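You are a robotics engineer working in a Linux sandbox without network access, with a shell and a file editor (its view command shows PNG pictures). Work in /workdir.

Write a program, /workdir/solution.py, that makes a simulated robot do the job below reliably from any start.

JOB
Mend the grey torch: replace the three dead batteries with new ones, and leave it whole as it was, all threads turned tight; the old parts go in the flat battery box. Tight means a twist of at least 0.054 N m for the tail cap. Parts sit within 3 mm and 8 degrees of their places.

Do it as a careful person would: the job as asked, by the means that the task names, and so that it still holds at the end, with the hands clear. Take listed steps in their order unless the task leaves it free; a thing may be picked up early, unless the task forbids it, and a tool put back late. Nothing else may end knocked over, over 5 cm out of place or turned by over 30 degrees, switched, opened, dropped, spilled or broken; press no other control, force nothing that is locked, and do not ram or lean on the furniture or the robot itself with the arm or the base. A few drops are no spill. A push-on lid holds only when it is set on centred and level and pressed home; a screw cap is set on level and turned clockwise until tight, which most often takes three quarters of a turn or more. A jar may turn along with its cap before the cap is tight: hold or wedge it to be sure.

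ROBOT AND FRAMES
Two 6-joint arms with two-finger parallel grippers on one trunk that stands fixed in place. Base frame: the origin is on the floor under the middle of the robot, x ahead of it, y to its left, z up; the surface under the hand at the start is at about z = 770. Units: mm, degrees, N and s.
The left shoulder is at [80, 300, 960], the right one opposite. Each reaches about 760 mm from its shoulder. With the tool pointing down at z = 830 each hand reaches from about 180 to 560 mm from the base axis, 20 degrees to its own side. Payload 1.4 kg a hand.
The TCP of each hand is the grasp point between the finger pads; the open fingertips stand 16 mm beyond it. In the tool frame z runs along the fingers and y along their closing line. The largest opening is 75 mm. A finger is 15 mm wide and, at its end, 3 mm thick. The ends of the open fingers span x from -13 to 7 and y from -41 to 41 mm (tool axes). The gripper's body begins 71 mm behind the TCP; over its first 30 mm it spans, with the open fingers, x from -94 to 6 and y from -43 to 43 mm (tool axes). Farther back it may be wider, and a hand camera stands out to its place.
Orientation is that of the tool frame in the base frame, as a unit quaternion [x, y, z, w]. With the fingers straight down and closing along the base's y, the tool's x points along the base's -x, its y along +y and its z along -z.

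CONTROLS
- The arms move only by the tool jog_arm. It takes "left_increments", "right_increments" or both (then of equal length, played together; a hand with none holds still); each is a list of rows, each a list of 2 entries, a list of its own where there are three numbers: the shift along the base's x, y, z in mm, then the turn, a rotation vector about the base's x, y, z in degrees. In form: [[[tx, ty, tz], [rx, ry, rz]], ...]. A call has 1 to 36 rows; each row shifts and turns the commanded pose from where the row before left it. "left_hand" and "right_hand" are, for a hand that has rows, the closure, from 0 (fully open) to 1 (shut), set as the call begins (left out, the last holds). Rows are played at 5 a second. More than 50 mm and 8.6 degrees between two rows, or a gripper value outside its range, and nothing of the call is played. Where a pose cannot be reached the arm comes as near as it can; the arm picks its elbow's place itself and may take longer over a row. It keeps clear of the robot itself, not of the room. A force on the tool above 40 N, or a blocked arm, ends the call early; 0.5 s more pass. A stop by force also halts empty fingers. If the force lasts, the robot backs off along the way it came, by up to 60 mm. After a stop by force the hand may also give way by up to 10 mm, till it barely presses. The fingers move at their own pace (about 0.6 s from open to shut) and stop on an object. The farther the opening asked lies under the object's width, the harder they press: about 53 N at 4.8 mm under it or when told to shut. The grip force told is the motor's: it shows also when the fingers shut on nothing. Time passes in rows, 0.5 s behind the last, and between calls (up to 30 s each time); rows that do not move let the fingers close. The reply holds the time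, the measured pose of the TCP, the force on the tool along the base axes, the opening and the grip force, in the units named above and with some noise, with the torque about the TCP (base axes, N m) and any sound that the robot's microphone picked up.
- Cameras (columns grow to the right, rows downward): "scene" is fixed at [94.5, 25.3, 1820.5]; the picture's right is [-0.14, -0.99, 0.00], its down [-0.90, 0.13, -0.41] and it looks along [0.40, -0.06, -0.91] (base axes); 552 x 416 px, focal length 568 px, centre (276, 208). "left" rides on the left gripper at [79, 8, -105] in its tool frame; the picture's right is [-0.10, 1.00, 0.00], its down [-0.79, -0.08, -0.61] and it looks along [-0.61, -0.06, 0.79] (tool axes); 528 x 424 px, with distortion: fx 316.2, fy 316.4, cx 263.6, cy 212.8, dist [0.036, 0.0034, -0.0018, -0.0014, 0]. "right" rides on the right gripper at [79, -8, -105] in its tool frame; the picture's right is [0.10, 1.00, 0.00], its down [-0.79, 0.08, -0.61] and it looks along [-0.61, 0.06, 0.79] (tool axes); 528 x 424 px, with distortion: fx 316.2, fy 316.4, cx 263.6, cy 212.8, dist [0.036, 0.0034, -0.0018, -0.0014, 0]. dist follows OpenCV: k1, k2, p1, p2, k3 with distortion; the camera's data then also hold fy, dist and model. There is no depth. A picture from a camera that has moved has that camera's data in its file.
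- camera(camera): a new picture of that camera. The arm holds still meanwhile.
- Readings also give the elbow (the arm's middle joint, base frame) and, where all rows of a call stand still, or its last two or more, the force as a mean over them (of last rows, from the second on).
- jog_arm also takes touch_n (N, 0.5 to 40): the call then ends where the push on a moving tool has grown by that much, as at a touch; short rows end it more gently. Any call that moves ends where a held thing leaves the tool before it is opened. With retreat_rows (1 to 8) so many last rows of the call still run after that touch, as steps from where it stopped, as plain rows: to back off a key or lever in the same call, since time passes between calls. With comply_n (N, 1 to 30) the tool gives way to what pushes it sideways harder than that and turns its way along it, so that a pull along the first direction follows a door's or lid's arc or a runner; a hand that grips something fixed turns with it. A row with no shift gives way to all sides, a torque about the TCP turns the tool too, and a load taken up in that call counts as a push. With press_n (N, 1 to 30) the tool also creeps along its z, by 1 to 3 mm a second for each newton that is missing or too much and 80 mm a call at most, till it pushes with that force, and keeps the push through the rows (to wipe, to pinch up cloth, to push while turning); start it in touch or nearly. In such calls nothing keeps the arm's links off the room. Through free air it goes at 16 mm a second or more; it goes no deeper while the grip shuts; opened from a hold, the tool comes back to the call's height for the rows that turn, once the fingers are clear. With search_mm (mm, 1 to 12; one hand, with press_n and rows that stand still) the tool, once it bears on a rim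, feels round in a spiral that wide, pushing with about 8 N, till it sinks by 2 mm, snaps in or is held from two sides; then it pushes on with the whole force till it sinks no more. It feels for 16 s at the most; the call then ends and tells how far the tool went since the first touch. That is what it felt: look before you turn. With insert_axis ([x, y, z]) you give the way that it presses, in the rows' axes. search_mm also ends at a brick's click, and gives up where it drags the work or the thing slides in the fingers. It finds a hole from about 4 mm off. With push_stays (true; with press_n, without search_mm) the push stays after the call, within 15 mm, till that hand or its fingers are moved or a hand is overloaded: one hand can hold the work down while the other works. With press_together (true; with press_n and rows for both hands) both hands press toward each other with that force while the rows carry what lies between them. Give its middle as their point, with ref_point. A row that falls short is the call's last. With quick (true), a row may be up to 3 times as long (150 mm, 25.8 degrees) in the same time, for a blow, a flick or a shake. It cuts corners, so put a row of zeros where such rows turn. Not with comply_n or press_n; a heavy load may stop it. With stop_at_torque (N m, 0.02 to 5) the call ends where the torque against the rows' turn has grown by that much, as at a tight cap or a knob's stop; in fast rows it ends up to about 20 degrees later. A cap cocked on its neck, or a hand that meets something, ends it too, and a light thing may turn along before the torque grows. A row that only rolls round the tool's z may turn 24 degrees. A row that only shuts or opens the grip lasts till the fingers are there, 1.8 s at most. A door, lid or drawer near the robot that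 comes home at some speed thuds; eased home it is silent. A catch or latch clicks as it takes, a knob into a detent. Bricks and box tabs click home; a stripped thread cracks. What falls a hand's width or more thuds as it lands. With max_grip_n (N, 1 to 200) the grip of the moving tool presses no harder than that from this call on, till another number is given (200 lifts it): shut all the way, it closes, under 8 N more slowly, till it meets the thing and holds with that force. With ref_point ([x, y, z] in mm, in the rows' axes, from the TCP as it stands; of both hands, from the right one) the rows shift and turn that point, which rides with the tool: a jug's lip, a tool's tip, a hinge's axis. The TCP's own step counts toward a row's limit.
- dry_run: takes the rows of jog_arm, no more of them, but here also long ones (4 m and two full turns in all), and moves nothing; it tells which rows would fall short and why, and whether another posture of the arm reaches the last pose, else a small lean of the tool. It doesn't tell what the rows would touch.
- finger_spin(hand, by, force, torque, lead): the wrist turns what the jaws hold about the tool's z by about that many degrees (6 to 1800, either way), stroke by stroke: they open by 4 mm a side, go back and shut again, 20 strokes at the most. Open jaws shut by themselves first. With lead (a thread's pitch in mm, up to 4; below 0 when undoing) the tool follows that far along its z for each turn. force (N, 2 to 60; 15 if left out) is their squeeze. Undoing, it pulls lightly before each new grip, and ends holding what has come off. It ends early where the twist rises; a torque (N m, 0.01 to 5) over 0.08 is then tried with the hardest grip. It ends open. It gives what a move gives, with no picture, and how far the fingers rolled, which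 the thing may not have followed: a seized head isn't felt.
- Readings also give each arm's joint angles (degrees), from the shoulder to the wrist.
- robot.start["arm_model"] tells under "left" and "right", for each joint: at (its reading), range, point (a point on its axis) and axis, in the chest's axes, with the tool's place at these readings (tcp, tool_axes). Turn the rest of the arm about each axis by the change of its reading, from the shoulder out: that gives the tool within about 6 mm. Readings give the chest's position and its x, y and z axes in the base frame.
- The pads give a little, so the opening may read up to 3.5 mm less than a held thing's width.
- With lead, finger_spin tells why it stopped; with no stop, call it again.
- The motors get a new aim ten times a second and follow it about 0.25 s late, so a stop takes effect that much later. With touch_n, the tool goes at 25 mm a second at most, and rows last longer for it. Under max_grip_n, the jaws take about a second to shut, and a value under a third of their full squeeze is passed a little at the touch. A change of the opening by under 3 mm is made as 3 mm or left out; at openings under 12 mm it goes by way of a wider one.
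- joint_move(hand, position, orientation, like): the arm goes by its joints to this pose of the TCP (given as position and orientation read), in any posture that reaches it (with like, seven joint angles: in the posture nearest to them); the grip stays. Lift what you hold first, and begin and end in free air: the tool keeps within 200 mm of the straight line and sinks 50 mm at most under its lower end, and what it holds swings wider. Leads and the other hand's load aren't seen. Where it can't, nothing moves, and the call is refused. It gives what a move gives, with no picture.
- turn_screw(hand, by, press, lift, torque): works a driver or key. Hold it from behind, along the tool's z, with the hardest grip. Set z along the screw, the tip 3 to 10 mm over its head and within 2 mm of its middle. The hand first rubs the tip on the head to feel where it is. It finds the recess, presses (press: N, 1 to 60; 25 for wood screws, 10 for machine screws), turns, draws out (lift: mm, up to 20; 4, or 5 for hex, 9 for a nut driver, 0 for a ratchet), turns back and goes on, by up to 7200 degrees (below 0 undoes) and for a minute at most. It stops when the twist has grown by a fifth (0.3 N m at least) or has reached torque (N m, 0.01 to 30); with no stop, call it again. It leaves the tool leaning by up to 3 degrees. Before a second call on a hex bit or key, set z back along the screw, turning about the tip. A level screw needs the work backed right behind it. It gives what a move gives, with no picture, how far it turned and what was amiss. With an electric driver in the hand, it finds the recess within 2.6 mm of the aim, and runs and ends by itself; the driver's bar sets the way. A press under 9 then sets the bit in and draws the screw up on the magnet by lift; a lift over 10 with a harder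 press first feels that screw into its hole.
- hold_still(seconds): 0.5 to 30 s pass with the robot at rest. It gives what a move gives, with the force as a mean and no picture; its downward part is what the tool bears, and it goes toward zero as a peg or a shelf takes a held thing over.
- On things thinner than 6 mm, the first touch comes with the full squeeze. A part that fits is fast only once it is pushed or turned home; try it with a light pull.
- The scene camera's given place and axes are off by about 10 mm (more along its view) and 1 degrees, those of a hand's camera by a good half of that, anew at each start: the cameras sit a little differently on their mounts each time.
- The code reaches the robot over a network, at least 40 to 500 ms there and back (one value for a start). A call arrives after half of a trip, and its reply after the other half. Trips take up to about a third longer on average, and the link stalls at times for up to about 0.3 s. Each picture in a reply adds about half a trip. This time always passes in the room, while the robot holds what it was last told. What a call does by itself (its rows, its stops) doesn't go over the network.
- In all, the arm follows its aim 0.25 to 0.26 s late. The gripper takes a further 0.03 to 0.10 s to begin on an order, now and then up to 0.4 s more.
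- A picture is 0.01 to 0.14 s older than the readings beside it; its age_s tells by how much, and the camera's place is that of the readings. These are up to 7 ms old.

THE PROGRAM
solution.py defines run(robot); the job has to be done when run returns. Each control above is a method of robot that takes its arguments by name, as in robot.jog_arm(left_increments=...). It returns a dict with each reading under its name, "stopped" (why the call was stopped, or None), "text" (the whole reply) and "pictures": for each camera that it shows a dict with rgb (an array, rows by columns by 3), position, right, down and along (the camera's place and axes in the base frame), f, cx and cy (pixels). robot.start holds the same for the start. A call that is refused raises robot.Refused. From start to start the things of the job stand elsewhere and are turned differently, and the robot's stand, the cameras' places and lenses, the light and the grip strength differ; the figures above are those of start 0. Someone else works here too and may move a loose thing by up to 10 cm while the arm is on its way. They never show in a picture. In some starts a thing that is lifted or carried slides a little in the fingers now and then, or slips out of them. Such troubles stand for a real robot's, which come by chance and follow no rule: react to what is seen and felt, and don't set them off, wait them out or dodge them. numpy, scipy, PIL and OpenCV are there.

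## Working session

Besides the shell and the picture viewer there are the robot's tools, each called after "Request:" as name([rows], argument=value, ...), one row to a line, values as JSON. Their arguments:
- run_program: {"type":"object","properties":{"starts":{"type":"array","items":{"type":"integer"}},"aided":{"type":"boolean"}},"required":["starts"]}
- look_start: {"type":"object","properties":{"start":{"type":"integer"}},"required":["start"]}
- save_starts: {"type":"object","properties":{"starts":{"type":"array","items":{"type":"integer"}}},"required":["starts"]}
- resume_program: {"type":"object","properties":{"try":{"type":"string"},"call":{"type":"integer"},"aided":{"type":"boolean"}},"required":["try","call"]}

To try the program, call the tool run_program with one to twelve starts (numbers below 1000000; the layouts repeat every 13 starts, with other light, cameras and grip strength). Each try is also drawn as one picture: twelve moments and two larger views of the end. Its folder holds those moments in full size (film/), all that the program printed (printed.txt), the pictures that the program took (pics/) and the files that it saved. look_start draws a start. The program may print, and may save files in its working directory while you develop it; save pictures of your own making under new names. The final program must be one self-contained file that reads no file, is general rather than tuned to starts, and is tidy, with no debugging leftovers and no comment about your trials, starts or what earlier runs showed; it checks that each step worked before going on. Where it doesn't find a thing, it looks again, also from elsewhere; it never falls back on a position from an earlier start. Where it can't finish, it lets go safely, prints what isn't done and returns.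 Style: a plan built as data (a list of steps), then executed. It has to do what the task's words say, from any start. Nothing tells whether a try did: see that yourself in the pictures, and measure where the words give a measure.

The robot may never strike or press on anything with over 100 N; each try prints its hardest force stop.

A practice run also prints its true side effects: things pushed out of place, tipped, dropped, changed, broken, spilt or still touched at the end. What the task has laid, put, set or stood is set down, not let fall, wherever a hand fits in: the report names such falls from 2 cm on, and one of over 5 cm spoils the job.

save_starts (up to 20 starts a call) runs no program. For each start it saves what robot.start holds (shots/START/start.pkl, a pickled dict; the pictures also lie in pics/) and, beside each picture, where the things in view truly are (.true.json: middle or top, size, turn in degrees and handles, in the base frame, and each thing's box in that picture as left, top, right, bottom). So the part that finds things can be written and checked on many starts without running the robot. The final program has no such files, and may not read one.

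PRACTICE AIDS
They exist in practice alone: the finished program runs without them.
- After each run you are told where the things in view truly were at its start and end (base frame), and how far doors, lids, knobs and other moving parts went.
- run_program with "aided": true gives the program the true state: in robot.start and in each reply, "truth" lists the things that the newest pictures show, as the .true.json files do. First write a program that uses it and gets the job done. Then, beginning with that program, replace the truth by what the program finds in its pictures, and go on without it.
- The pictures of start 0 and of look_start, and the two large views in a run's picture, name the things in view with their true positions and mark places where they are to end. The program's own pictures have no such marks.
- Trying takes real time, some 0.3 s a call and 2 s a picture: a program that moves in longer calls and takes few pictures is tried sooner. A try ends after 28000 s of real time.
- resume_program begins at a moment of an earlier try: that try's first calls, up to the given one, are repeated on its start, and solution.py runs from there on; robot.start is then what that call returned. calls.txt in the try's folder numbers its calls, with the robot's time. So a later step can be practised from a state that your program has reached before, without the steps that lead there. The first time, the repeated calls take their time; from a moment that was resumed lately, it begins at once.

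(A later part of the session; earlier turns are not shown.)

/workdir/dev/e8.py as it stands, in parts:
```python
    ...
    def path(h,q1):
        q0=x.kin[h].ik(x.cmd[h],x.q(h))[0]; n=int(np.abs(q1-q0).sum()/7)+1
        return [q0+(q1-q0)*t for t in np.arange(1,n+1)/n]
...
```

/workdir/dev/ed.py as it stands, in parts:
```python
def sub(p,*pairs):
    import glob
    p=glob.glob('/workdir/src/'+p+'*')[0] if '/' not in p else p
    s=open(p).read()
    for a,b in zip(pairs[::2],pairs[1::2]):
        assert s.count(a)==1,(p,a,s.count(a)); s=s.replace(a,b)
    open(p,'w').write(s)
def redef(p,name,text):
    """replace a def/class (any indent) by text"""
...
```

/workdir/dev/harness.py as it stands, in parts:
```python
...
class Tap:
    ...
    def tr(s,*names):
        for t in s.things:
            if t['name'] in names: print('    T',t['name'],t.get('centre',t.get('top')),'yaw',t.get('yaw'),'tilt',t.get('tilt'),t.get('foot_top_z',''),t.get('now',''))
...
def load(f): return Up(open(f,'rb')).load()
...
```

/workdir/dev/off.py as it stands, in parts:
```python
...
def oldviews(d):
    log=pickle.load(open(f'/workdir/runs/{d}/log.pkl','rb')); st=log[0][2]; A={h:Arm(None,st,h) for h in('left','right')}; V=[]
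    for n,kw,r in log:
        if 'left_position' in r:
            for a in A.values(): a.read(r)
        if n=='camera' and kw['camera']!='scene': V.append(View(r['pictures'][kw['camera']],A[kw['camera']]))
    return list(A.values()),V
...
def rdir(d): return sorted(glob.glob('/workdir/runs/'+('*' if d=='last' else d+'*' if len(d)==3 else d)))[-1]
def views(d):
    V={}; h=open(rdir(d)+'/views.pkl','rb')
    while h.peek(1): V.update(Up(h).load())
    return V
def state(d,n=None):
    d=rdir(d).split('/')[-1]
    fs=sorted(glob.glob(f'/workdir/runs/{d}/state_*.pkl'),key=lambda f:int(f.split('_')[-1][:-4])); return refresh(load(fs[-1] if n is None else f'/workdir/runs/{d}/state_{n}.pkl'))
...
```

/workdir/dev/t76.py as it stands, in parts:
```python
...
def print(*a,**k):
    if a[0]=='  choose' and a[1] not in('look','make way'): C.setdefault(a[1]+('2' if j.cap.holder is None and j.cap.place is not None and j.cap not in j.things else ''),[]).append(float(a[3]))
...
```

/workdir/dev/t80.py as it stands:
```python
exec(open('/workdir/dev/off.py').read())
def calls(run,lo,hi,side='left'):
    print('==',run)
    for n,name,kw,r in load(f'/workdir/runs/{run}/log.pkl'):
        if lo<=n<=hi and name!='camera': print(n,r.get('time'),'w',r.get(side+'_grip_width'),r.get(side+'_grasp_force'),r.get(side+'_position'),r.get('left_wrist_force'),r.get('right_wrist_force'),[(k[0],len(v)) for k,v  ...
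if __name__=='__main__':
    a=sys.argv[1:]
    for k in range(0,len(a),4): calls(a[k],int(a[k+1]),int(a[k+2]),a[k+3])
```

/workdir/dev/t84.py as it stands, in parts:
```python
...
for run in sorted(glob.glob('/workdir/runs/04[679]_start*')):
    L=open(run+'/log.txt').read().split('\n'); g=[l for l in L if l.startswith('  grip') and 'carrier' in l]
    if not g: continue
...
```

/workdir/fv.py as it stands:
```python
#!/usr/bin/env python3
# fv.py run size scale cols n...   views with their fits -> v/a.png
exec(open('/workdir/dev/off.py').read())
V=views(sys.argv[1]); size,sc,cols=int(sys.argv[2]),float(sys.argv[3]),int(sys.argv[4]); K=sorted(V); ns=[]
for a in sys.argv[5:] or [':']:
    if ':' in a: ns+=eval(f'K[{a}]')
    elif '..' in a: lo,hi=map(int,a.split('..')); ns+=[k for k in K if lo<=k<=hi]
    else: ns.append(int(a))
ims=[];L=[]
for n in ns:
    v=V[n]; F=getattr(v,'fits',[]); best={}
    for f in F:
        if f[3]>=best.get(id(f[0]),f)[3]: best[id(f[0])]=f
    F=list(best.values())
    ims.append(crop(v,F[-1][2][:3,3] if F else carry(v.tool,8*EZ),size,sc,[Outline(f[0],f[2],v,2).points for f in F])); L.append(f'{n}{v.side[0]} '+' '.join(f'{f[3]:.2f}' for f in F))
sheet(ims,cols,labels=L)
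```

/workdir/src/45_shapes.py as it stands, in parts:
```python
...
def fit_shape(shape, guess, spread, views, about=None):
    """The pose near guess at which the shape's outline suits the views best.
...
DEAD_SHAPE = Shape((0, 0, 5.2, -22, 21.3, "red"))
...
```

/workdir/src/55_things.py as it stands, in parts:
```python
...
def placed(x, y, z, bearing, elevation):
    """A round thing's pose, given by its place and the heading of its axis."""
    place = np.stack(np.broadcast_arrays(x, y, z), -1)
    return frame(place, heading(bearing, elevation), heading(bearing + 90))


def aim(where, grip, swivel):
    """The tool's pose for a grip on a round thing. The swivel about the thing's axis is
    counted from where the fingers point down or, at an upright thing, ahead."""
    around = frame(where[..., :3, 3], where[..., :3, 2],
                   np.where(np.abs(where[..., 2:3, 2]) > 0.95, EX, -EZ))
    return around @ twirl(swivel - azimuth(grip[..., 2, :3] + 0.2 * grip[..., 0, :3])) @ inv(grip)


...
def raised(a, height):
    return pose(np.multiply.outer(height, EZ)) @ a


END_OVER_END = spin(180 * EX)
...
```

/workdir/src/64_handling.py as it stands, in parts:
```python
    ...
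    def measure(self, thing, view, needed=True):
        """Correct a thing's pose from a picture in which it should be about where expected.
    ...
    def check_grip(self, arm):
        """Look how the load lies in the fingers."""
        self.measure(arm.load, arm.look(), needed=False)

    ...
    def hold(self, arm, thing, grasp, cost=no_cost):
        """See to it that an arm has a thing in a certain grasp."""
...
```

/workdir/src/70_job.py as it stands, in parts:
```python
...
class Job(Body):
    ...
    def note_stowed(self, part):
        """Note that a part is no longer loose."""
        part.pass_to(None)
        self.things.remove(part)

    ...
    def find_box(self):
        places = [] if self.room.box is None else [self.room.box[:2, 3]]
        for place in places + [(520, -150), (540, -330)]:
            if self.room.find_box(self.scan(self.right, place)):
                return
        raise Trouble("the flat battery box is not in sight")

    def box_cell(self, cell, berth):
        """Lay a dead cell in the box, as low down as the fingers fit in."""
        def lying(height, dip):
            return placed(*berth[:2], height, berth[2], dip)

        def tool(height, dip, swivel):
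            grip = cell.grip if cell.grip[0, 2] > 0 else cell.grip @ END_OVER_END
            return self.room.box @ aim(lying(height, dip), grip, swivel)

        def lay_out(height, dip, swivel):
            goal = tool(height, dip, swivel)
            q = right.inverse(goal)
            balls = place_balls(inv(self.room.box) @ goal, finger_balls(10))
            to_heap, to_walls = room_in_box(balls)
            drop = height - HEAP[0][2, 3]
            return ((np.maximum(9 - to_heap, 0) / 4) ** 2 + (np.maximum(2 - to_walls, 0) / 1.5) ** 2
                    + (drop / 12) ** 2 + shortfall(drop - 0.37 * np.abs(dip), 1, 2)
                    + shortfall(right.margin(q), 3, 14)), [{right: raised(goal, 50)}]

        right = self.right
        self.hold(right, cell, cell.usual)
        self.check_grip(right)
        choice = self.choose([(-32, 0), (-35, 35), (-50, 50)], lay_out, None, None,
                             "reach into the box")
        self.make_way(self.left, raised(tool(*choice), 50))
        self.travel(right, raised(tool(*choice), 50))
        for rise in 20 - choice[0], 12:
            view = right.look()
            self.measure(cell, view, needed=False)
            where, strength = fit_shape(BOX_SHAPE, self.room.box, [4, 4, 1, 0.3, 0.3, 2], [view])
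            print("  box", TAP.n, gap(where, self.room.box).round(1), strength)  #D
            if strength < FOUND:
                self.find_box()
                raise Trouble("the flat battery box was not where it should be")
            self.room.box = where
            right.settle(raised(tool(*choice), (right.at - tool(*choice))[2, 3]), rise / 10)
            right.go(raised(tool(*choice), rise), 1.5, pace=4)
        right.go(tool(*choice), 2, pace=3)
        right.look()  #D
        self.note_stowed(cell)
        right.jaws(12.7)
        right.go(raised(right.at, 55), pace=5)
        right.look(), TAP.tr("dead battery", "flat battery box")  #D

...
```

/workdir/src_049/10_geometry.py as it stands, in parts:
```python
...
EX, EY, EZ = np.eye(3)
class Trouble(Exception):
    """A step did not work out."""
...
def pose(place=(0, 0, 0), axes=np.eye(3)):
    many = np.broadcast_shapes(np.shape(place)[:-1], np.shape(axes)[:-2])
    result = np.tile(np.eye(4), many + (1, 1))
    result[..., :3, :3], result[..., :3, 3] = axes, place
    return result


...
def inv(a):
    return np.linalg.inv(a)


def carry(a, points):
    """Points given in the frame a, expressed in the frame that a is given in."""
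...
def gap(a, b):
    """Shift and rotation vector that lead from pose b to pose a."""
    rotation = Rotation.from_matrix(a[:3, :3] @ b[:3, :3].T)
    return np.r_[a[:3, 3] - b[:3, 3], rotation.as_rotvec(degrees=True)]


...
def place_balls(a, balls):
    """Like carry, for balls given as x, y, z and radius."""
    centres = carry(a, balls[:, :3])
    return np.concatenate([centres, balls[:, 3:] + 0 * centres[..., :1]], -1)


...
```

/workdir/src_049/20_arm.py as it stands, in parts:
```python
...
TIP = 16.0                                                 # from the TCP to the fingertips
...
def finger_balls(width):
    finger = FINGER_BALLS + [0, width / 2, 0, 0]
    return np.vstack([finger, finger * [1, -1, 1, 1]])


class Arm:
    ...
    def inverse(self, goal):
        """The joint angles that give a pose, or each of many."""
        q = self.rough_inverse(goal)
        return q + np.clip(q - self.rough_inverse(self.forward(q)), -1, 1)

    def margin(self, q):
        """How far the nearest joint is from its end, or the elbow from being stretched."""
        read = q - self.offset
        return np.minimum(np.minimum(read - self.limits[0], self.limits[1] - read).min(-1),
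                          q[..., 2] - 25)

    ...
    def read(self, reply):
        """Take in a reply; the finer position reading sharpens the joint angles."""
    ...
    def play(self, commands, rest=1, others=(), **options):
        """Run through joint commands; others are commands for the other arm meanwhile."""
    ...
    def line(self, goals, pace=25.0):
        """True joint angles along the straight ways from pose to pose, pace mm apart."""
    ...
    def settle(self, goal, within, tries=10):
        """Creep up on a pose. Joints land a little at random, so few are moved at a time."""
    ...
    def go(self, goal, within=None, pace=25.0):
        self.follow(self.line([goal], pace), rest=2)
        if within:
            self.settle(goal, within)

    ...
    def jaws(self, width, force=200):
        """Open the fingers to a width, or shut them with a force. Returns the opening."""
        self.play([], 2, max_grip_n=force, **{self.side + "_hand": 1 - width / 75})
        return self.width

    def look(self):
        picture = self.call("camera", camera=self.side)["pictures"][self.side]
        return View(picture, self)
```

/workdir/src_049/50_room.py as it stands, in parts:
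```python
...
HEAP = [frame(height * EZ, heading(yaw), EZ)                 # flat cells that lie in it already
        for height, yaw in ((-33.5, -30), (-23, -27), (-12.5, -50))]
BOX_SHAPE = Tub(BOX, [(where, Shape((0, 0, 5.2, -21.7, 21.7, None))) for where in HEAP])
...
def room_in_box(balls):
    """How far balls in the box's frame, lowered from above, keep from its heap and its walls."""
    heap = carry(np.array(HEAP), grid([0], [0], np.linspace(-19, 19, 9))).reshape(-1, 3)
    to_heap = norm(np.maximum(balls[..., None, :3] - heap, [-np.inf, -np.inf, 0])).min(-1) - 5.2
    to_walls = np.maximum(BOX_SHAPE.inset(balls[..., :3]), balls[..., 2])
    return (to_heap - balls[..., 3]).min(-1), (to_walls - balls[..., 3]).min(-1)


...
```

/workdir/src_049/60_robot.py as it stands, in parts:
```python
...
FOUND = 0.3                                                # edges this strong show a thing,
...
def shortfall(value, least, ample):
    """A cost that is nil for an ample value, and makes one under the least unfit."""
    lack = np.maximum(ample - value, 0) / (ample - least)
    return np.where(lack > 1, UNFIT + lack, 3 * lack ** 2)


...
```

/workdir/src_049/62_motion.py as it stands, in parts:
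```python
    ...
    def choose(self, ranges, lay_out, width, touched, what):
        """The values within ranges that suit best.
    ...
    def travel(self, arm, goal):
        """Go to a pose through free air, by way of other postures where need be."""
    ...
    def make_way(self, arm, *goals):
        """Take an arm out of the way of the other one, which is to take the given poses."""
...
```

```bash
cd /workdir; python3 - <<'E'
exec(open('/workdir/dev/off.py').read())
V=views('049_start53'); last=None
for n in sorted(V):
    if n>1125:
        c=[(t['name'][:9],t.get('centre'),t.get('yaw')) for t in V[n].truth if 'cell old' in t['name'] or t['name']=='flat battery box']
        if c and c!=last: sys.__stdout__.write(f'{n} {c}\n'); last=c
E
./fv.py 049_start53 330 1.1 4 1173 1179 1185..1194 1219..1238; python3 dev/t80.py 049_start53 1179 1194 right | cut -c1-150
```

```text
1126 [('flat batt', None, -70.0)]
1129 [('flat batt', None, -70.0), ('flat batt', [557.0, -197.0, 791.0], -70.0)]
1133 [('flat batt', None, -70.0)]
1173 [('flat batt', None, -70.0), ('flat batt', [557.0, -197.0, 791.0], -70.0)]
1191 [('flat batt', None, -68.0), ('flat batt', [555.0, -197.0, 791.0], -68.0)]
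1197 [('flat batt', None, -68.0)]
1219 [('flat batt', None, -68.0), ('flat batt', [555.0, -197.0, 791.0], -68.0)]
1235 [('flat batt', None, -68.0), ('flat batt', [556.0, -198.0, 791.0], -68.0)]
== 049_start53
1180 2183.3 w 9.2 27.2 [528.2, -177.8, 849.6] [-0.5, 0.3, 1.2] [-2.2, -0.8, -0.4] [('r', 2)]  
1181 2184.5 w 9.2 27.3 [528.4, -178.2, 849.6] [-0.9, -0.1, -0.6] [-0.2, 0.5, -0.7] [('r', 2)]  
1182 2185.8 w 9.2 27.1 [528.5, -179.0, 849.8] [-0.6, -0.4, -0.2] [-2.7, -0.2, -0.3] [('r', 2)]  
1183 2187.1 w 9.2 27.4 [530.2, -179.7, 849.4] [-0.9, 0.0, -0.3] [1.7, 0.5, 0.3] [('r', 2)]  
1184 2190.2 w 9.2 27.2 [527.7, -179.2, 810.9] [0.4, -0.6, -0.7] [-0.2, 1.1, 2.6] [('r', 11)]  
1185 2191.4 w 9.2 26.9 [529.2, -179.8, 814.4] [-0.8, 0.0, 0.7] [-5.5, -0.4, -0.9] [('r', 2)]  
1186 2192.6 w 9.2 27.0 [529.3, -178.9, 814.9] [-1.0, 0.0, -0.5] [-3.6, -0.8, -0.3] [('r', 2)]  
1187 2194.7 w 9.2 27.3 [528.6, -178.5, 800.2] [-0.4, -0.1, -0.1] [0.3, 1.7, 2.6] [('r', 6)]  
1188 2195.9 w 9.2 27.1 [529.3, -178.8, 801.5] [-0.1, 0.4, -0.1] [1.7, 0.5, -2.0] [('r', 2)]  
1189 2197.2 w 9.2 27.1 [529.6, -179.1, 801.7] [-1.1, -0.4, -1.5] [1.9, 0.2, -3.2] [('r', 2)]  
1190 2198.4 w 9.2 27.3 [530.8, -179.0, 804.7] [-0.7, 0.5, -0.1] [5.6, 0.6, -2.8] [('r', 2)]  
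1192 2200.2 w 12.2 0.2 [531.0, -179.3, 804.9] [-1.4, -0.3, 0.4] [5.6, 0.9, -2.4] [('r', 2)] 200 
1193 2203.8 w 12.2 0.0 [529.3, -180.2, 859.6] [-0.1, -0.3, -0.4] [-0.6, 0.3, -2.9] [('r', 14)]  
```

View /workdir/v/a.png

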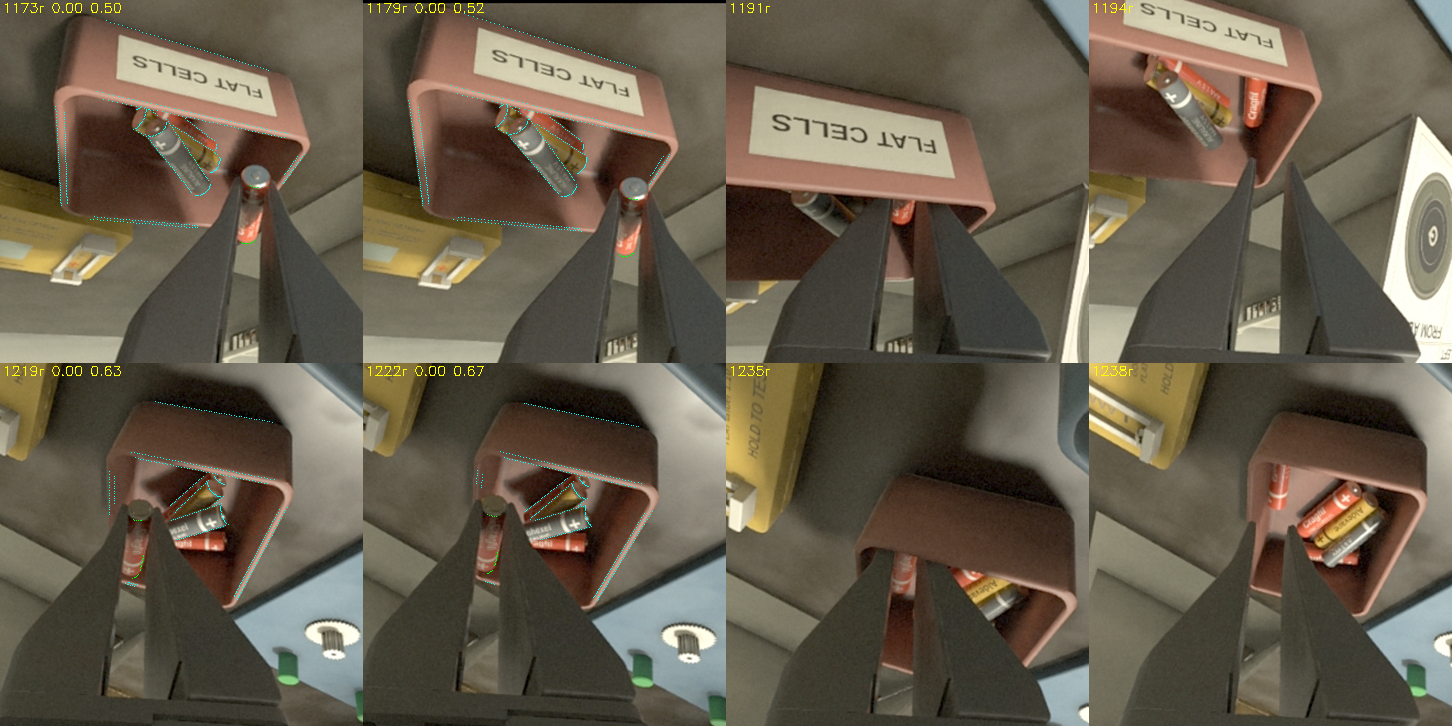

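```bash
cd /workdir; cat > dev/t88.py <<'E'
exec(open('/workdir/dev/off.py').read())
# clearance of fingers+cell to heap and walls during descents, from readings and the estimated box
for run in sys.argv[1:]:
    d=rdir(run); L=open(d+'/log.txt').read().split('\n'); V=views(run); log={k:(name,kw,r) for k,name,kw,r in load(d+'/log.pkl')}
    j=state(run); a=j.right; ns=[int(l.split()[1]) for l in L if l.startswith('  box ')][1::2]
    for n in ns:
        v=V[n]; box=v.fits[-1][2]; g=inv(v.tool)@v.fits[0][2]; tb=[t for t in v.truth if t['name']=='flat battery box' and 'centre' in t][0]
        s=f'{run[-2:]}@{n} est-truth {(box[:2,3]-tb["centre"][:2]).round(1)} top {box[2,3]:.0f}:'; k=n+1
        while log[k][0]!='camera':
            a.read(log[k][2]); T=inv(box)@a.at; h,w=room_in_box(place_balls(T,finger_balls(10))[None]); hc,wc=room_in_box(place_balls(T@g,DEAD_SHAPE.balls)[None])
            if carry(T,TIP*EZ)[2]<5: s+=f' [{carry(T,TIP*EZ)[0]:.0f},{carry(T,TIP*EZ)[1]:.0f},{carry(T,TIP*EZ)[2]:.0f} h{min(h[0],hc[0]):.1f} w{min(w[0],wc[0]):.1f}]'
            k+=1
        t2=[t for t in V[k].truth if t['name']=='flat battery box' and 'centre' in t]
        sys.__stdout__.write(s+(f' moved {np.subtract(t2[0]["centre"],tb["centre"])[:2]} {t2[0]["yaw"]-tb["yaw"]}' if t2 else '')+'\n')
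E
python3 dev/t88.py 049_start53 049_start52 049_start55 049_start61 049_start62 047_start43 047_start45 047_start46; grep -n "HEAP\|def room_in_box" -A7 src/50_room.py | head -50; grep -n "def go" -B1 -A12 src/20_arm.py;  grep -n "def settle" -B1 -A36 src/20_arm.py; grep -n "def leading" -A14 src/20_arm.py
```

```text
53@1179 est-truth [-4.3 -1.7] top 804: [-28,-18,-19 h9.5 w-0.1] [-27,-17,-16 h9.2 w1.8] [-27,-17,-16 h9.2 w2.2] [-29,-17,-30 h8.9 w-0.6] [-28,-17,-29 h8.1 w-0.2] [-28,-17,-29 h8.0 w0.0] [-27,-15,-26 h6.6 w2.3] moved [-2.  0.] 2.0
53@1222 est-truth [-4.1 -3.7] top 805: [27,21,-16 h1.1 w2.7] [30,26,-9 h7.0 w-1.7] [29,22,-14 h3.0 w2.2] [30,24,-14 h4.4 w0.7] [27,22,-31 h1.0 w0.6] [31,28,-20 h8.6 w-4.2] [30,21,-28 h3.0 w-1.0] [31,26,-22 h6.7 w-1.7] [30,25,-24 h5.8 w-0.7] moved [ 1. -1.] 0.0
53@1264 est-truth [-4.9 -2.3] top 806: [32,6,-8 h11.0 w1.8] [32,5,-21 h4.0 w1.7] [32,5,-20 h5.0 w1.7] moved [0. 0.] 0.0
52@1312 est-truth [-1.5 -3.1] top 807: [-28,-21,-10 h16.4 w-0.9] [-26,-18,-5 h16.1 w1.2] [-26,-20,-6 h16.7 w-0.0] [-26,-19,-4 h17.0 w1.4] [-26,-18,-3 h17.4 w2.6] [-25,-17,-1 h17.7 w3.0] [-27,-15,-9 h15.0 w1.7] [-27,-17,-14 h12.2 w0.0] moved [-1.  0.] 1.0
52@1346 est-truth [-2.5 -3.3] top 805: [27,25,3 h17.5 w3.9] [27,24,2 h16.5 w3.1] [27,24,-6 h10.1 w-0.8] [27,25,-6 h10.4 w-0.8] moved [0. 0.] 0.0
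52@1387 est-truth [ 3.  -5.4] top 808: [33,6,-5 h11.6 w1.1] [34,7,-5 h12.6 w0.3] [34,5,-5 h12.8 w-0.5] [33,4,-6 h11.7 w0.3] [33,6,-6 h11.7 w0.5] [34,7,-5 h12.9 w-0.2] [31,1,-13 h5.3 w2.3] [33,5,-8 h10.4 w0.9] [34,7,-5 h12.3 w0.2] [30,2,-16 h3.1 w3.6] [31,3,-17 h4.5 w2.4] [33,5,-15 h7.0 w0.5] moved [-2. -2.] -2.0
55@1089 est-truth [-4.3  0.1] top 807: [-27,-16,-18 h7.0 w2.5] [-26,-17,-17 h7.8 w1.6] [-27,-16,-29 h6.1 w0.3] moved [-1.  0.] 0.0
55@1125 est-truth [-2.3 -1.7] top 808: [27,23,-17 h4.0 w1.1] [27,24,-15 h4.1 w0.9] [27,23,-29 h3.8 w1.5] [27,24,-27 h4.5 w0.5] moved [0. 0.] 0.0
55@1159 est-truth [-3.  -0.4] top 807: [32,4,-15 h6.8 w1.3] [33,7,-12 h10.6 w1.0] [32,9,-6 h13.1 w1.5] [33,6,-11 h10.8 w1.0] [32,4,-29 h-0.3 w0.6] [32,6,-23 h4.1 w1.7] [32,6,-23 h3.9 w1.6] [32,6,-23 h3.9 w1.6] moved [0. 0.] 0.0
61@1103 est-truth [-6.3  0.5] top 808: [-28,-18,-19 h9.2 w0.9] [-27,-15,-15 h8.8 w3.0] [-28,-19,-33 h8.2 w-3.2] [-27,-17,-30 h7.6 w-0.5] [-27,-18,-29 h7.8 w0.5] [-28,-18,-29 h7.9 w0.7] moved [-2.  1.] 2.0
61@1138 est-truth [-6.  -1.7] top 808: [30,21,-18 h4.4 w0.9] [30,24,-13 h7.3 w-0.5] [29,19,-30 h2.7 w-2.3] [30,23,-27 h5.7 w-1.0] [30,22,-27 h5.6 w-0.8] moved [ 0. -3.] 0.0
61@1171 est-truth [-6.5  0.3] top 808: [34,5,-15 h9.1 w-0.4] [34,6,-14 h9.7 w-0.3] [34,9,-10 h12.8 w-0.5] [34,7,-11 h12.4 w-0.0] [33,4,-27 h2.3 w0.5] [34,5,-24 h5.0 w0.2] moved [0. 0.] 0.0
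62@1127 est-truth [-0.9 -0. ] top 807: [-29,-18,-20 h8.9 w1.3] [-27,-16,-15 h8.6 w3.2] [-28,-19,-34 h7.9 w-3.1] [-28,-17,-29 h7.4 w0.6] moved [-3.  1.] 2.0
62@1207 est-truth [-0.3  0.3] top 809: [32,23,-18 h5.3 w1.8] [30,22,-14 h3.6 w2.3] [31,26,-13 h6.2 w-1.0] [31,25,-14 h6.5 w-0.5] [31,21,-30 h3.8 w0.4] [31,24,-23 h5.9 w0.2] moved [0. 0.] 0.0
62@1259 est-truth [-0.6 -0.6] top 809: [33,5,-10 h11.0 w0.6] [33,5,-23 h3.9 w0.5] [33,7,-21 h6.4 w0.4] moved [0. 0.] 0.0
43@1160 est-truth [-5.3 -0.9] top 807: [-28,-16,-19 h8.1 w1.5] [-27,-18,-18 h7.8 w1.9] [-27,-18,-17 h9.0 w2.0] [-28,-16,-31 h7.2 w-0.6] [-28,-16,-30 h7.0 w-0.3] [-27,-19,-30 h7.3 w-0.3] [-27,-17,-29 h6.3 w1.3] moved [-3.  0.] 2.0
43@1196 est-truth [-2.8 -2.7] top 808: [29,23,-10 h6.7 w0.4] [29,21,-9 h4.7 w2.7] [30,26,-5 h9.1 w-2.4] [30,26,-5 h8.9 w-2.2] [29,24,-7 h7.2 w-0.2] [29,21,-23 h5.2 w1.8] [29,24,-22 h7.2 w-0.5] [30,25,-20 h7.8 w-0.8] moved [0. 0.] 0.0
43@1230 est-truth [-3.5 -1.3] top 808: [29,6,-18 h6.0 w4.2] [28,3,-17 h4.6 w2.6] [30,9,-11 h10.2 w3.8] [30,9,-11 h10.2 w3.8] [30,9,-11 h10.1 w3.9] [29,5,-15 h7.2 w4.5] [29,5,-28 h3.0 w3.5] [30,6,-27 h3.8 w3.5] moved [0. 0.] 0.0
45@1046 est-truth [-7.1  0.9] top 806: [-27,-18,-17 h9.6 w1.7] [-27,-18,-16 h9.7 w2.3] [-27,-17,-15 h10.1 w2.4] [-27,-18,-29 h7.8 w0.5] [-27,-18,-29 h7.7 w0.7] moved [-2.  1.] 1.0
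45@1078 est-truth [-6.  -1.1] top 807: [31,23,-15 h6.2 w0.9] [29,22,-13 h4.3 w2.3] [29,24,-12 h5.3 w0.7] [31,23,-25 h6.6 w-0.5] [29,24,-22 h5.8 w0.4] [30,23,-25 h5.6 w0.2] [30,23,-23 h5.7 w0.7] moved [0. 0.] 0.0
45@1114 est-truth [-6.3 -0.4] top 805: [34,7,-6 h13.6 w-0.7] [33,9,-6 h12.5 w0.7] [33,7,-7 h11.7 w1.0] [33,6,-20 h6.4 w0.4] moved [0. 0.] 0.0
46@1138 est-truth [-6.8 -0.3] top 805: [-25,-18,-16 h7.9 w2.3] [-26,-16,-16 h7.8 w3.0] [-26,-15,-27 h4.8 w2.6] moved [0. 0.] 0.0
46@1166 est-truth [-4.7 -1.3] top 807: [31,25,-13 h6.7 w0.1] [29,23,-24 h4.3 w1.3] moved [0. 0.] 0.0
46@1204 est-truth [-5.9 -0.7] top 806: [33,2,-9 h9.8 w0.4] [34,3,-10 h9.9 w-0.7] [34,3,-10 h10.0 w-0.7] [34,4,-9 h10.8 w-0.5] [34,4,-9 h10.8 w-0.2] [32,7,-19 h5.9 w1.9] [34,2,-23 h2.7 w0.2] [34,7,-18 h7.8 w-0.1] [34,1,-23 h2.1 w0.2] [34,5,-21 h4.9 w0.2] moved [0. 0.] 0.0
7:HEAP = [frame(height * EZ, heading(yaw), EZ)                 # flat cells that lie in it already
8-        for height, yaw in ((-33.5, -30), (-23, -27), (-12.5, -50))]
9:BOX_SHAPE = Tub(BOX, [(where, Shape((0, 0, 5.2, -21.7, 21.7, None))) for where in HEAP])
10-CLUTTER_HEIGHT = 44
11-CARD = np.array([435.0, 100, 320])                          # with the prop behind it
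12-CARD_LEAN = 27
13-
14-
15-def colour_map(views, height):
16-    """Lightness, redness and yellowness over the map, for what lies at a height."""
--
85:def room_in_box(balls):
86-    """How far balls in the box's frame, lowered from above, keep from its heap and its walls."""
87:    heap = carry(np.array(HEAP), grid([0], [0], np.linspace(-19, 19, 9))).reshape(-1, 3)
88-    to_heap = norm(np.maximum(balls[..., None, :3] - heap, [-np.inf, -np.inf, 0])).min(-1) - 5.2
89-    to_walls = np.maximum(BOX_SHAPE.inset(balls[..., :3]), balls[..., 2])
90-    return (to_heap - balls[..., 3]).min(-1), (to_walls - balls[..., 3]).min(-1)
91-
92-
93-class Room:
94-    """The table, and what stands on it besides the torch's parts and the cells."""
281-
282:    def go(self, goal, within=None, pace=25.0):
283-        self.follow(self.line([goal], pace), rest=2)
284-        if within:
285-            self.settle(goal, within)
286-
287-    def back_off(self, distance):
288-        """Draw the hand straight back, as far as the joints allow."""
289-        path = self.inverse(back(self.at, np.linspace(0, distance, distance // 8 + 2)))
290-        self.follow(path[np.minimum.accumulate(self.margin(path)) > -3][1:], 2)
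291-
292-    def jaws(self, width, force=200):
293-        """Open the fingers to a width, or shut them with a force. Returns the opening."""
294-        self.play([], 2, max_grip_n=force, **{self.side + "_hand": 1 - width / 75})
261-
262:    def settle(self, goal, within, tries=10):
263-        """Creep up on a pose. Joints land a little at random, so few are moved at a time."""
264-        slack, learnt = max(1.3, within), (self.bias, self.roughness)
265-        scale = np.repeat([1 / within, 1 / slack], 3)
266-        for count in range(tries):
267-            tool, jacobian = self.jacobian(self.true_q)
268-            miss, jacobian = gap(goal, tool) * scale, jacobian * scale[:, None]
269-            if norm(miss.reshape(2, 3)).max() < 1 + (count / 8) ** 2:
270-                return
271-            used = jacobian * SUBSETS[:, None]
272-            steps = np.linalg.solve(used.transpose(0, 2, 1) @ used + 0.02 / slack ** 2 * np.eye(6),
273-                                    (miss @ used)[..., None])[..., 0] * SUBSETS
274-            scatter = 0.1 ** 2 * (used ** 2).sum((1, 2))
275-            step = steps[(norm(miss - steps @ jacobian.T) ** 2 + scatter).argmin()]
276-            before = self.q
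277-            self.play([self.q + self.bias + step + np.sign(step) * (self.band(self.q) - 0.08)])
278-            self.learn(before)
279-        print("  unsettled", TAP.n, gap(goal, self.at))  #D
280-        self.bias, self.roughness = learnt         # something other than friction holds the arm
281-
282-    def go(self, goal, within=None, pace=25.0):
283-        self.follow(self.line([goal], pace), rest=2)
284-        if within:
285-            self.settle(goal, within)
286-
287-    def back_off(self, distance):
288-        """Draw the hand straight back, as far as the joints allow."""
289-        path = self.inverse(back(self.at, np.linspace(0, distance, distance // 8 + 2)))
290-        self.follow(path[np.minimum.accumulate(self.margin(path)) > -3][1:], 2)
291-
292-    def jaws(self, width, force=200):
293-        """Open the fingers to a width, or shut them with a force. Returns the opening."""
294-        self.play([], 2, max_grip_n=force, **{self.side + "_hand": 1 - width / 75})
295-        return self.width
296-
297-    def look(self):
298-        picture = self.call("camera", camera=self.side)["pictures"][self.side]
222:    def leading(self, path):
223-        """Commands for a run through true joint angles: each joint is led by its friction."""
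224-        commands, last, lean = [], self.true_q, np.zeros(6)
225-        for q in path:
226-            band = self.band(q)
227-            lean = np.clip(lean + 4 * (q - last) / band, -1, 1)
228-            self.bias = self.bias * np.exp(-norm(q - last) / 100)
229-            commands.append(q - self.error(q, self.lash) + self.bias + band * lean)
230-            last = q
231-        return commands
232-
233-    def follow(self, path, rest=1):
234-        self.play(self.leading(path), rest)
235-        if len(path) and norm(gap(self.forward(path[-1]), self.at)) > 30:
236-            raise Trouble(f"the {self.side} hand fell short")
```

```bash
cd /workdir; grep -h "choose reach into" runs/04[79]_start*/log.txt | cut -c28-; cat dev/t66.py; python3 - <<'E'
exec(open('/workdir/dev/off.py').read())
for run in '049_start52 049_start53 049_start55 049_start61 049_start62 047_start43 047_start45 047_start46'.split():
    V=views(run); L=open(rdir(run)+'/log.txt').read().split('\n'); s=run
    for n in [int(l.split()[1]) for l in L if l.startswith('  box ')][1::2]:
        k=min(k for k in V if k>n); c=[(t['centre'][2],t.get('z_range') or t.get('z')) for t in V[k].truth if t['name']=='dead battery' and t['centre'][2]>781]
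        s+=f' {c}'
    sys.__stdout__.write(s+'\n')
E
```

```text
 [-25.6    3.08 -10.87] 0.97
 [-25.78   3.09  -8.62] 0.76
 [-21.36  23.97   9.8 ] 3.0
 [-22.09   7.04   9.6 ] 2.17
 [-24.97   2.87 -11.78] 0.92
 [-23.24   8.93  21.  ] 1.7
 [-19.91 -10.86  11.86] 2.18
 [-25.32   2.86  -9.01] 0.8
 [-23.6   10.31  20.58] 1.98
 [-18.31 -12.18  12.35] 3.19
 [-8.86 -6.2  10.21] 4.63
 [  0.   -12.38  50.  ] 9.65
 [-15.68 -23.21  12.63] 2.94
 [-25.24   0.06 -10.8 ] 0.91
 [-22.68   4.73  13.99] 2.37
 [-17.36  -6.11  12.33] 2.84
 [-26.35   0.73  -9.2 ] 0.71
 [-24.95   7.5   17.51] 1.79
 [-19.07   1.84  12.04] 2.32
 [-25.54   4.12  -5.55] 0.74
 [-24.79  12.97  12.65] 2.26
 [-20.72  -2.16  11.33] 2.31
 [-25.52   3.88  -8.33] 0.77
 [-24.95  10.93  18.09] 1.85
 [-18.48  -1.07  12.53] 2.39
src=open('/workdir/dev/t16.py').read()
exec(src[:src.index('for s in map')])
for s in map(int,sys.argv[1:]):
    j=layout(s); j.things=[]; _p('---',s,j.room.box[:3,3].round(),azimuth(j.room.box[:3,1]).round(),[p for n,p in j.T if n=='flat battery box'])
    for c,b in zip(j.dead,BERTHS):
        c.shape=DEAD_SHAPE; c.place=placed(400,0,772,90,0); j.things=[c]
        carry_out(j,'box',partial(j.box_cell,c,b),None)
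049_start52 [(805.0, None)] [(812.0, None)] [(801.0, None)]
049_start53 [(786.0, None)] [(790.0, None)] [(795.0, None)]
049_start55 [(786.0, None)] [(788.0, None)] [(791.0, None)]
049_start61 [(785.0, None)] [(787.0, None)] [(792.0, None)]
049_start62 [(785.0, None)] [(792.0, None)] [(795.0, None)]
047_start43 [(784.0, None)] [(790.0, None)] [(790.0, None)]
047_start45 [(785.0, None)] [(792.0, None)] [(793.0, None)]
047_start46 [(787.0, None)] [(791.0, None)] [(793.0, None)]
```

```bash
cd /workdir; cat > /tmp/p.py <<'E'
import sys; sys.path.insert(0,'/workdir/dev')
from ed import *
redef('70','box_cell','''    def box_cell(self, cell, berth):
        """Lay a dead cell in the box, as low down as the fingers fit in."""
        def tool(aside, height, dip, swivel):
            grip = cell.grip if cell.grip[0, 2] > 0 else cell.grip @ END_OVER_END
            lying = placed(*berth[:2], height, berth[2], dip) @ pose(np.multiply.outer(aside, EX))
            return self.room.box @ aim(lying, grip, swivel)

        def lay_out(aside, height, dip, swivel):
            goal = tool(aside, height, dip, swivel)
            balls = np.vstack([finger_balls(10), place_balls(cell.grip, cell.shape.balls)])
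            to_heap, to_walls = room_in_box(place_balls(inv(self.room.box) @ goal, balls))
            drop = height - HEAP[0][2, 3]
            cramped = (np.maximum(12 - to_heap, 0) / 3) ** 2 + (np.maximum(3 - to_walls, 0) / 1.5) ** 2
            return (cramped + (drop / 18) ** 4 + shortfall(drop - 0.37 * np.abs(dip), 2, 4)
                    + shortfall(right.margin(right.inverse(goal)), 3, 14)), [{right: raised(goal, 45)}]

        right = self.right
        self.hold(right, cell, cell.usual)
        self.check_grip(right)
        choice = self.choose([(-5, 5), (-30, 0), (-35, 35), (-50, 50)], lay_out, None, None,
                             "reach into the box")
        print("  room", np.round(room_in_box(place_balls(inv(self.room.box) @ tool(*choice), np.vstack([finger_balls(10), place_balls(cell.grip, cell.shape.balls)]))), 1))  #D
        self.make_way(self.left, raised(tool(*choice), 45))
        self.travel(right, raised(tool(*choice), 45))
        for rise, within in (32, 3), (20, 1.2):
            view = right.look()
            self.measure(cell, view, needed=False)
            where, strength = fit_shape(BOX_SHAPE, self.room.box, [4, 4, 1, 0.3, 0.3, 2], [view])
            print("  box", TAP.n, gap(where, self.room.box).round(1), strength)  #D
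            if strength < FOUND:
                self.find_box()
                raise Trouble("the flat battery box was not where it should be")
            self.room.box = where
            right.settle(raised(tool(*choice), (right.at - tool(*choice))[2, 3]), within)
            right.go(raised(tool(*choice), rise), pace=3)
        for rise in 12, 6, 0:
            right.go_on(raised(tool(*choice), rise))
        right.look()  #D
        self.note_stowed(cell)
        right.jaws(12.7)
        right.go(raised(right.at, 50), pace=5)
        right.look(), TAP.tr("dead battery", "flat battery box")  #D
''')
sub('20','''    def back_off(self, distance):''','''    def go_on(self, goal):
        """Carry on a move in about the same way, without a jerk: the joints keep their lead."""
        self.play([self.command + q - self.true_q for q in self.line([goal], 2)], 2)

    def back_off(self, distance):''')
E
python3 /tmp/p.py; sed -n 172,221p src/20_arm.py; V=1 python3 dev/t66.py 0 1 2 3 5 9 10 2>&1 | grep "room\|reach into\|---\|box:" | cut -c1-110
```

```text
    def rows(self, commands):
        """The rows that lead through joint commands."""
        rows, last = [], self.forward(self.command)
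        for command in commands:
            self.command = np.clip(command, self.limits[0] + 1, self.limits[1] - 1)
            tool = self.forward(self.command)
            step, last = gap(tool, last), tool
            parts = int(max(norm(step[:3]) / 45, norm(step[3:]) / 8.4)) + 1
            rows += [(step.reshape(2, 3) @ self.base[:3, :3] / parts).tolist()] * parts
        return rows

    def play(self, commands, rest=1, others=(), **options):
        """Run through joint commands; others are commands for the other arm meanwhile."""
        rows = {self: self.rows(commands)}
        if len(others):
            rows[self.other] = self.other.rows(others)
        count = max(map(len, rows.values())) + rest
        for first in range(0, count, 36):
            for arm in rows:
                padded = rows[arm] + [STILL] * (count - len(rows[arm]))
                options[arm.side + "_increments"] = padded[first:first + 36]
            reply = self.call("jog_arm", **options)
            if reply["stopped"]:
                raise Trouble(reply["stopped"])
            if "out of reach" in reply["text"]:
                for arm in rows:
                    arm.anchor()
                break
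        for arm in self, self.other:
            if arm.load is not None and arm.width < arm.held_width - 5:
                raise Trouble(f"the {arm.load.name} has slipped")

    def anchor(self):
        """Aim the arm at where it is: after a call that was cut short, its aim is not known."""
        self.command, tool = self.q, inv(self.base) @ self.forward(self.q)
        with suppress(Trouble):
            self.call("joint_move", hand=self.side, position=tool[:3, 3].tolist(),
                      orientation=Rotation.from_matrix(tool[:3, :3]).as_quat().tolist(),
                      like=np.insert(self.q, 2, 0).tolist())

    def strain(self, q, force, point):
        """The lead of the joints' commands with which the tool exerts a force at a point."""
        tool, jacobian = self.jacobian(q)
        moment = np.cross(point - tool[:3, 3], force) / 1000
        return jacobian.T @ np.r_[np.degrees(force) / 1000, moment] / STIFFNESS

    def band(self, q):
        return self.roughness * (BAND + DRAG * np.abs(self.weight(q)))

--- 0 [ 656. -354.  806.] 15.0 [(659.0, -355.0, 773.0)]
  choose reach into the box [ 0.75 -7.89 -5.81 10.02] 4.55
  room [12.5  2.3]
  choose reach into the box [ 2.45 -3.85 -6.47 48.73] 15.41
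  room [10. -0.]
  choose reach into the box [ -0.21 -11.32 -18.58  23.72] 4.05
  room [8.5 2.4]
--- 1 [ 554. -198.  805.] 21.0 [(557.0, -197.0, 791.0), (557.0, -197.0, 773.0)]
  choose reach into the box [ -0.51 -13.62  -1.72 -16.44] 2.32
  room [9.9 2.4]
  choose reach into the box [ -1.01 -13.37  35.    27.26] 5.48
  room [6.9 2.2]
  choose reach into the box [ -0.44 -11.72  -6.3   18.07] 3.51
  room [8.9 2.5]
--- 2 [ 497. -176.  808.] 31.0 [(498.0, -178.0, 773.0), (498.0, -178.0, 791.0)]
  choose reach into the box [ -0.52 -13.82  -0.28 -13.22] 2.28
  room [9.7 2.4]
  choose reach into the box [ -1.28 -15.68  35.    20.43] 5.09
  room [6.7 2.1]
  choose reach into the box [ -0.64 -11.47  -3.84  13.2 ] 3.47
  room [9.  2.5]
--- 3 [ 553. -125.  807.] 13.0 [(556.0, -125.0, 791.0), (556.0, -125.0, 773.0)]
      [('right', array([ 39.,  42.,  93.,  33.,  75., -49.]), np.float64(57.0))] room [-3.6]
      [('right', array([ 37.,  34.,  92.,  41.,  74., -51.]), np.float64(49.0))] room [8.8]
      [('right', array([ 39.,  38.,  90.,  40.,  75., -49.]), np.float64(50.0))] room [8.]
box: there is no room or reach to pick up the dead cell
  choose reach into the box [ -0.28 -12.96  -2.86 -19.81] 2.69
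  room [9.9 2.4]
      [('right', array([ 39.,  41.,  93.,  32.,  75., -49.]), np.float64(57.0))] room [-3.6]
      [('right', array([ 37.,  34.,  93.,  41.,  74., -51.]), np.float64(49.0))] room [8.8]
      [('right', array([ 39.,  37.,  90.,  40.,  75., -49.]), np.float64(50.0))] room [8.]
box: there is no room or reach to pick up the dead cell
  choose reach into the box [ -1.19 -15.26  35.    21.67] 5.38
  room [6.8 2. ]
  choose reach into the box [ -0.41 -11.55  -6.24  18.17] 3.57
  room [9.  2.4]
--- 5 [ 594. -341.  807.] 2.0 [(597.0, -340.0, 791.0), (597.0, -340.0, 773.0)]
  choose reach into the box [ -0.5  -13.25  -0.32 -14.04] 2.44
  room [10.   2.4]
  choose reach into the box [ -1.17 -14.2   35.    25.07] 5.28
  room [6.8 2.1]
      [('right', array([ 44.,  49.,  79.,  43.,  81., -46.]), np.float64(46.0))] room [-10.]
      [('right', array([ 43.,  43.,  77.,  52.,  81., -47.]), np.float64(38.0))] room [34.7]
      [('right', array([ 44.,  46.,  76.,  50.,  81., -46.]), np.float64(39.0))] room [19.5]
      [('right', array([ 47.,  61.,  58.,  65.,  94., -42.]), np.float64(25.0))] room [-8.]
      [('right', array([ 48.,  60.,  49.,  76.,  94., -42.]), np.float64(14.0))] room [34.3]
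      [('right', array([ 47.,  59.,  54.,  72.,  94., -42.]), np.float64(18.0))] room [19.9]
box: there is no room or reach to pick up the dead cell
  choose reach into the box [ -0.4  -12.1   -6.43  18.94] 3.58
  room [8.7 2.5]
--- 9 [ 505. -351.  808.] 1.0 [(509.0, -355.0, 791.0), (509.0, -355.0, 773.0)]
  choose reach into the box [ -0.53 -14.04   3.9  -18.95] 2.45
  room [9.4 2.4]
  choose reach into the box [ -1.31 -16.49  35.    23.36] 5.15
  room [6.7 2.1]
      [('right', array([ 41.,  53.,  72.,  47.,  81., -48.]), np.float64(37.0))] room [-9.5]
      [('right', array([ 40.,  47.,  70.,  55.,  81., -49.]), np.float64(29.0))] room [33.2]
      [('right', array([ 41.,  50.,  68.,  54.,  81., -48.]), np.float64(30.0))] room [19.4]
      [('right', array([ 44.,  61.,  59.,  60.,  91., -46.]), np.float64(24.0))] room [-10.]
      [('right', array([ 44.,  57.,  52.,  70.,  91., -46.]), np.float64(14.0))] room [34.7]
      [('right', array([ 44.,  58.,  54.,  67.,  91., -46.]), np.float64(17.0))] room [19.7]
      [('left', array([ 47.,  61.,  58.,  64.,  94., -43.]), np.float64(25.0))] room [-7.2]
      [('left', array([ 47.,  59.,  50.,  74.,  94., -43.]), np.float64(14.0))] room [34.7]
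      [('left', array([ 47.,  58.,  54.,  70.,  94., -43.]), np.float64(18.0))] room [19.5]
box: there is no room or reach to pick up the dead cell
      [('right', array([ 41.,  53.,  72.,  47.,  81., -48.]), np.float64(37.0))] room [-9.5]
      [('right', array([ 40.,  47.,  70.,  55.,  81., -49.]), np.float64(29.0))] room [33.2]
      [('right', array([ 41.,  50.,  68.,  54.,  81., -48.]), np.float64(30.0))] room [19.4]
      [('right', array([ 45.,  61.,  58.,  61.,  93., -45.]), np.float64(23.0))] room [-10.2]
      [('right', array([ 45.,  58.,  52.,  71.,  93., -45.]), np.float64(13.0))] room [34.2]
      [('right', array([ 45.,  58.,  54.,  68.,  93., -45.]), np.float64(16.0))] room [19.3]
      [('left', array([ 47.,  61.,  59.,  63.,  94., -43.]), np.float64(25.0))] room [-7.2]
      [('left', array([ 47.,  58.,  51.,  74.,  94., -43.]), np.float64(15.0))] room [34.7]
      [('left', array([ 47.,  58.,  55.,  70.,  94., -43.]), np.float64(18.0))] room [19.6]
box: there is no room or reach to pick up the dead cell
      [('right', array([ 41.,  53.,  71.,  47.,  81., -48.]), np.float64(37.0))] room [-9.5]
      [('right', array([ 40.,  47.,  70.,  55.,  81., -49.]), np.float64(29.0))] room [33.3]
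      [('right', array([ 41.,  50.,  68.,  54.,  81., -48.]), np.float64(30.0))] room [19.5]
      [('right', array([ 45.,  61.,  58.,  60.,  92., -45.]), np.float64(23.0))] room [-10.2]
      [('right', array([ 45.,  57.,  52.,  70.,  92., -45.]), np.float64(14.0))] room [34.3]
      [('right', array([ 45.,  58.,  54.,  67.,  92., -45.]), np.float64(17.0))] room [19.3]
      [('left', array([ 46.,  61.,  58.,  64.,  93., -43.]), np.float64(24.0))] room [-7.2]
      [('left', array([ 47.,  59.,  50.,  74.,  93., -43.]), np.float64(14.0))] room [34.8]
      [('left', array([ 46.,  58.,  54.,  71.,  93., -43.]), np.float64(17.0))] room [19.7]
box: there is no room or reach to pick up the dead cell
      [('right', array([ 41.,  53.,  72.,  47.,  81., -48.]), np.float64(37.0))] room [-9.5]
      [('right', array([ 40.,  47.,  70.,  55.,  81., -49.]), np.float64(29.0))] room [33.2]
      [('right', array([ 41.,  50.,  68.,  54.,  81., -48.]), np.float64(30.0))] room [19.4]
      [('right', array([ 44.,  61.,  59.,  60.,  91., -46.]), np.float64(24.0))] room [-10.]
      [('right', array([ 44.,  57.,  53.,  70.,  91., -46.]), np.float64(14.0))] room [34.7]
      [('right', array([ 44.,  58.,  54.,  67.,  91., -46.]), np.float64(17.0))] room [19.7]
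      [('left', array([ 47.,  61.,  58.,  64.,  94., -43.]), np.float64(24.0))] room [-7.2]
      [('left', array([ 47.,  59.,  50.,  74.,  94., -43.]), np.float64(14.0))] room [34.8]
      [('left', array([ 47.,  58.,  54.,  71.,  94., -43.]), np.float64(18.0))] room [19.6]
box: there is no room or reach to pick up the dead cell
      [('right', array([ 41.,  53.,  72.,  47.,  81., -48.]), np.float64(37.0))] room [-9.4]
      [('right', array([ 40.,  47.,  70.,  55.,  81., -49.]), np.float64(29.0))] room [33.2]
      [('right', array([ 41.,  50.,  68.,  54.,  81., -48.]), np.float64(30.0))] room [19.5]
      [('right', array([ 45.,  61.,  58.,  61.,  92., -45.]), np.float64(23.0))] room [-10.2]
      [('right', array([ 45.,  57.,  52.,  70.,  92., -45.]), np.float64(14.0))] room [34.3]
      [('right', array([ 45.,  58.,  54.,  67.,  92., -45.]), np.float64(17.0))] room [19.3]
      [('left', array([ 46.,  61.,  59.,  63.,  93., -44.]), np.float64(25.0))] room [-7.2]
      [('left', array([ 47.,  58.,  50.,  74.,  93., -43.]), np.float64(14.0))] room [34.9]
      [('left', array([ 46.,  58.,  54.,  70.,  93., -44.]), np.float64(18.0))] room [19.8]
box: there is no room or reach to pick up the dead cell
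      [('right', array([ 41.,  53.,  71.,  47.,  81., -48.]), np.float64(37.0))] room [-9.4]
      [('right', array([ 40.,  47.,  69.,  55.,  81., -49.]), np.float64(29.0))] room [33.3]
      [('right', array([ 41.,  50.,  68.,  54.,  81., -48.]), np.float64(30.0))] room [19.5]
      [('right', array([ 44.,  61.,  59.,  60.,  91., -46.]), np.float64(23.0))] room [-10.]
      [('right', array([ 44.,  57.,  52.,  70.,  91., -46.]), np.float64(14.0))] room [34.7]
      [('right', array([ 44.,  58.,  54.,  67.,  91., -46.]), np.float64(17.0))] room [19.7]
      [('left', array([ 47.,  61.,  58.,  64.,  94., -43.]), np.float64(24.0))] room [-7.2]
      [('left', array([ 47.,  59.,  50.,  74.,  94., -43.]), np.float64(14.0))] room [34.7]
      [('left', array([ 47.,  58.,  54.,  71.,  94., -43.]), np.float64(18.0))] room [19.5]
box: there is no room or reach to pick up the dead cell
      [('right', array([ 41.,  53.,  72.,  47.,  81., -48.]), np.float64(37.0))] room [-9.4]
      [('right', array([ 40.,  47.,  70.,  55.,  80., -49.]), np.float64(29.0))] room [33.1]
      [('right', array([ 41.,  50.,  68.,  54.,  81., -48.]), np.float64(30.0))] room [19.5]
      [('right', array([ 44.,  61.,  58.,  61.,  92., -45.]), np.float64(23.0))] room [-10.2]
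      [('right', array([ 45.,  58.,  52.,  70.,  92., -45.]), np.float64(14.0))] room [34.3]
      [('right', array([ 44.,  58.,  54.,  68.,  92., -45.]), np.float64(16.0))] room [19.4]
      [('left', array([ 46.,  61.,  59.,  63.,  94., -43.]), np.float64(25.0))] room [-7.2]
      [('left', array([ 47.,  58.,  51.,  74.,  94., -43.]), np.float64(14.0))] room [34.8]
      [('left', array([ 46.,  58.,  55.,  70.,  94., -43.]), np.float64(18.0))] room [19.6]
box: there is no room or reach to pick up the dead cell
      [('right', array([ 41.,  53.,  72.,  47.,  81., -48.]), np.float64(37.0))] room [-9.5]
      [('right', array([ 40.,  47.,  70.,  55.,  81., -49.]), np.float64(29.0))] room [33.2]
      [('right', array([ 41.,  50.,  68.,  54.,  81., -48.]), np.float64(30.0))] room [19.5]
      [('right', array([ 45.,  61.,  58.,  61.,  93., -45.]), np.float64(23.0))] room [-10.2]
      [('right', array([ 45.,  57.,  52.,  70.,  93., -45.]), np.float64(14.0))] room [34.2]
      [('right', array([ 45.,  58.,  54.,  67.,  93., -45.]), np.float64(17.0))] room [19.3]
      [('left', array([ 47.,  61.,  58.,  64.,  94., -43.]), np.float64(24.0))] room [-7.2]
      [('left', array([ 47.,  59.,  49.,  75.,  94., -43.]), np.float64(13.0))] room [34.7]
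      [('left', array([ 47.,  59.,  54.,  71.,  94., -43.]), np.float64(17.0))] room [19.5]
box: there is no room or reach to pick up the dead cell
--- 10 [ 588. -193.  805.] 10.0 [(586.0, -192.0, 791.0), (586.0, -192.0, 773.0)]
  choose reach into the box [ -0.46 -13.41  -0.94 -15.98] 2.41
  room [9.9 2.4]
  choose reach into the box [ -1.18 -13.54  35.    26.98] 5.6
  room [6.8 2.2]
  choose reach into the box [ -0.43 -12.11  -6.23  19.48] 3.56
  room [8.7 2.5]
```

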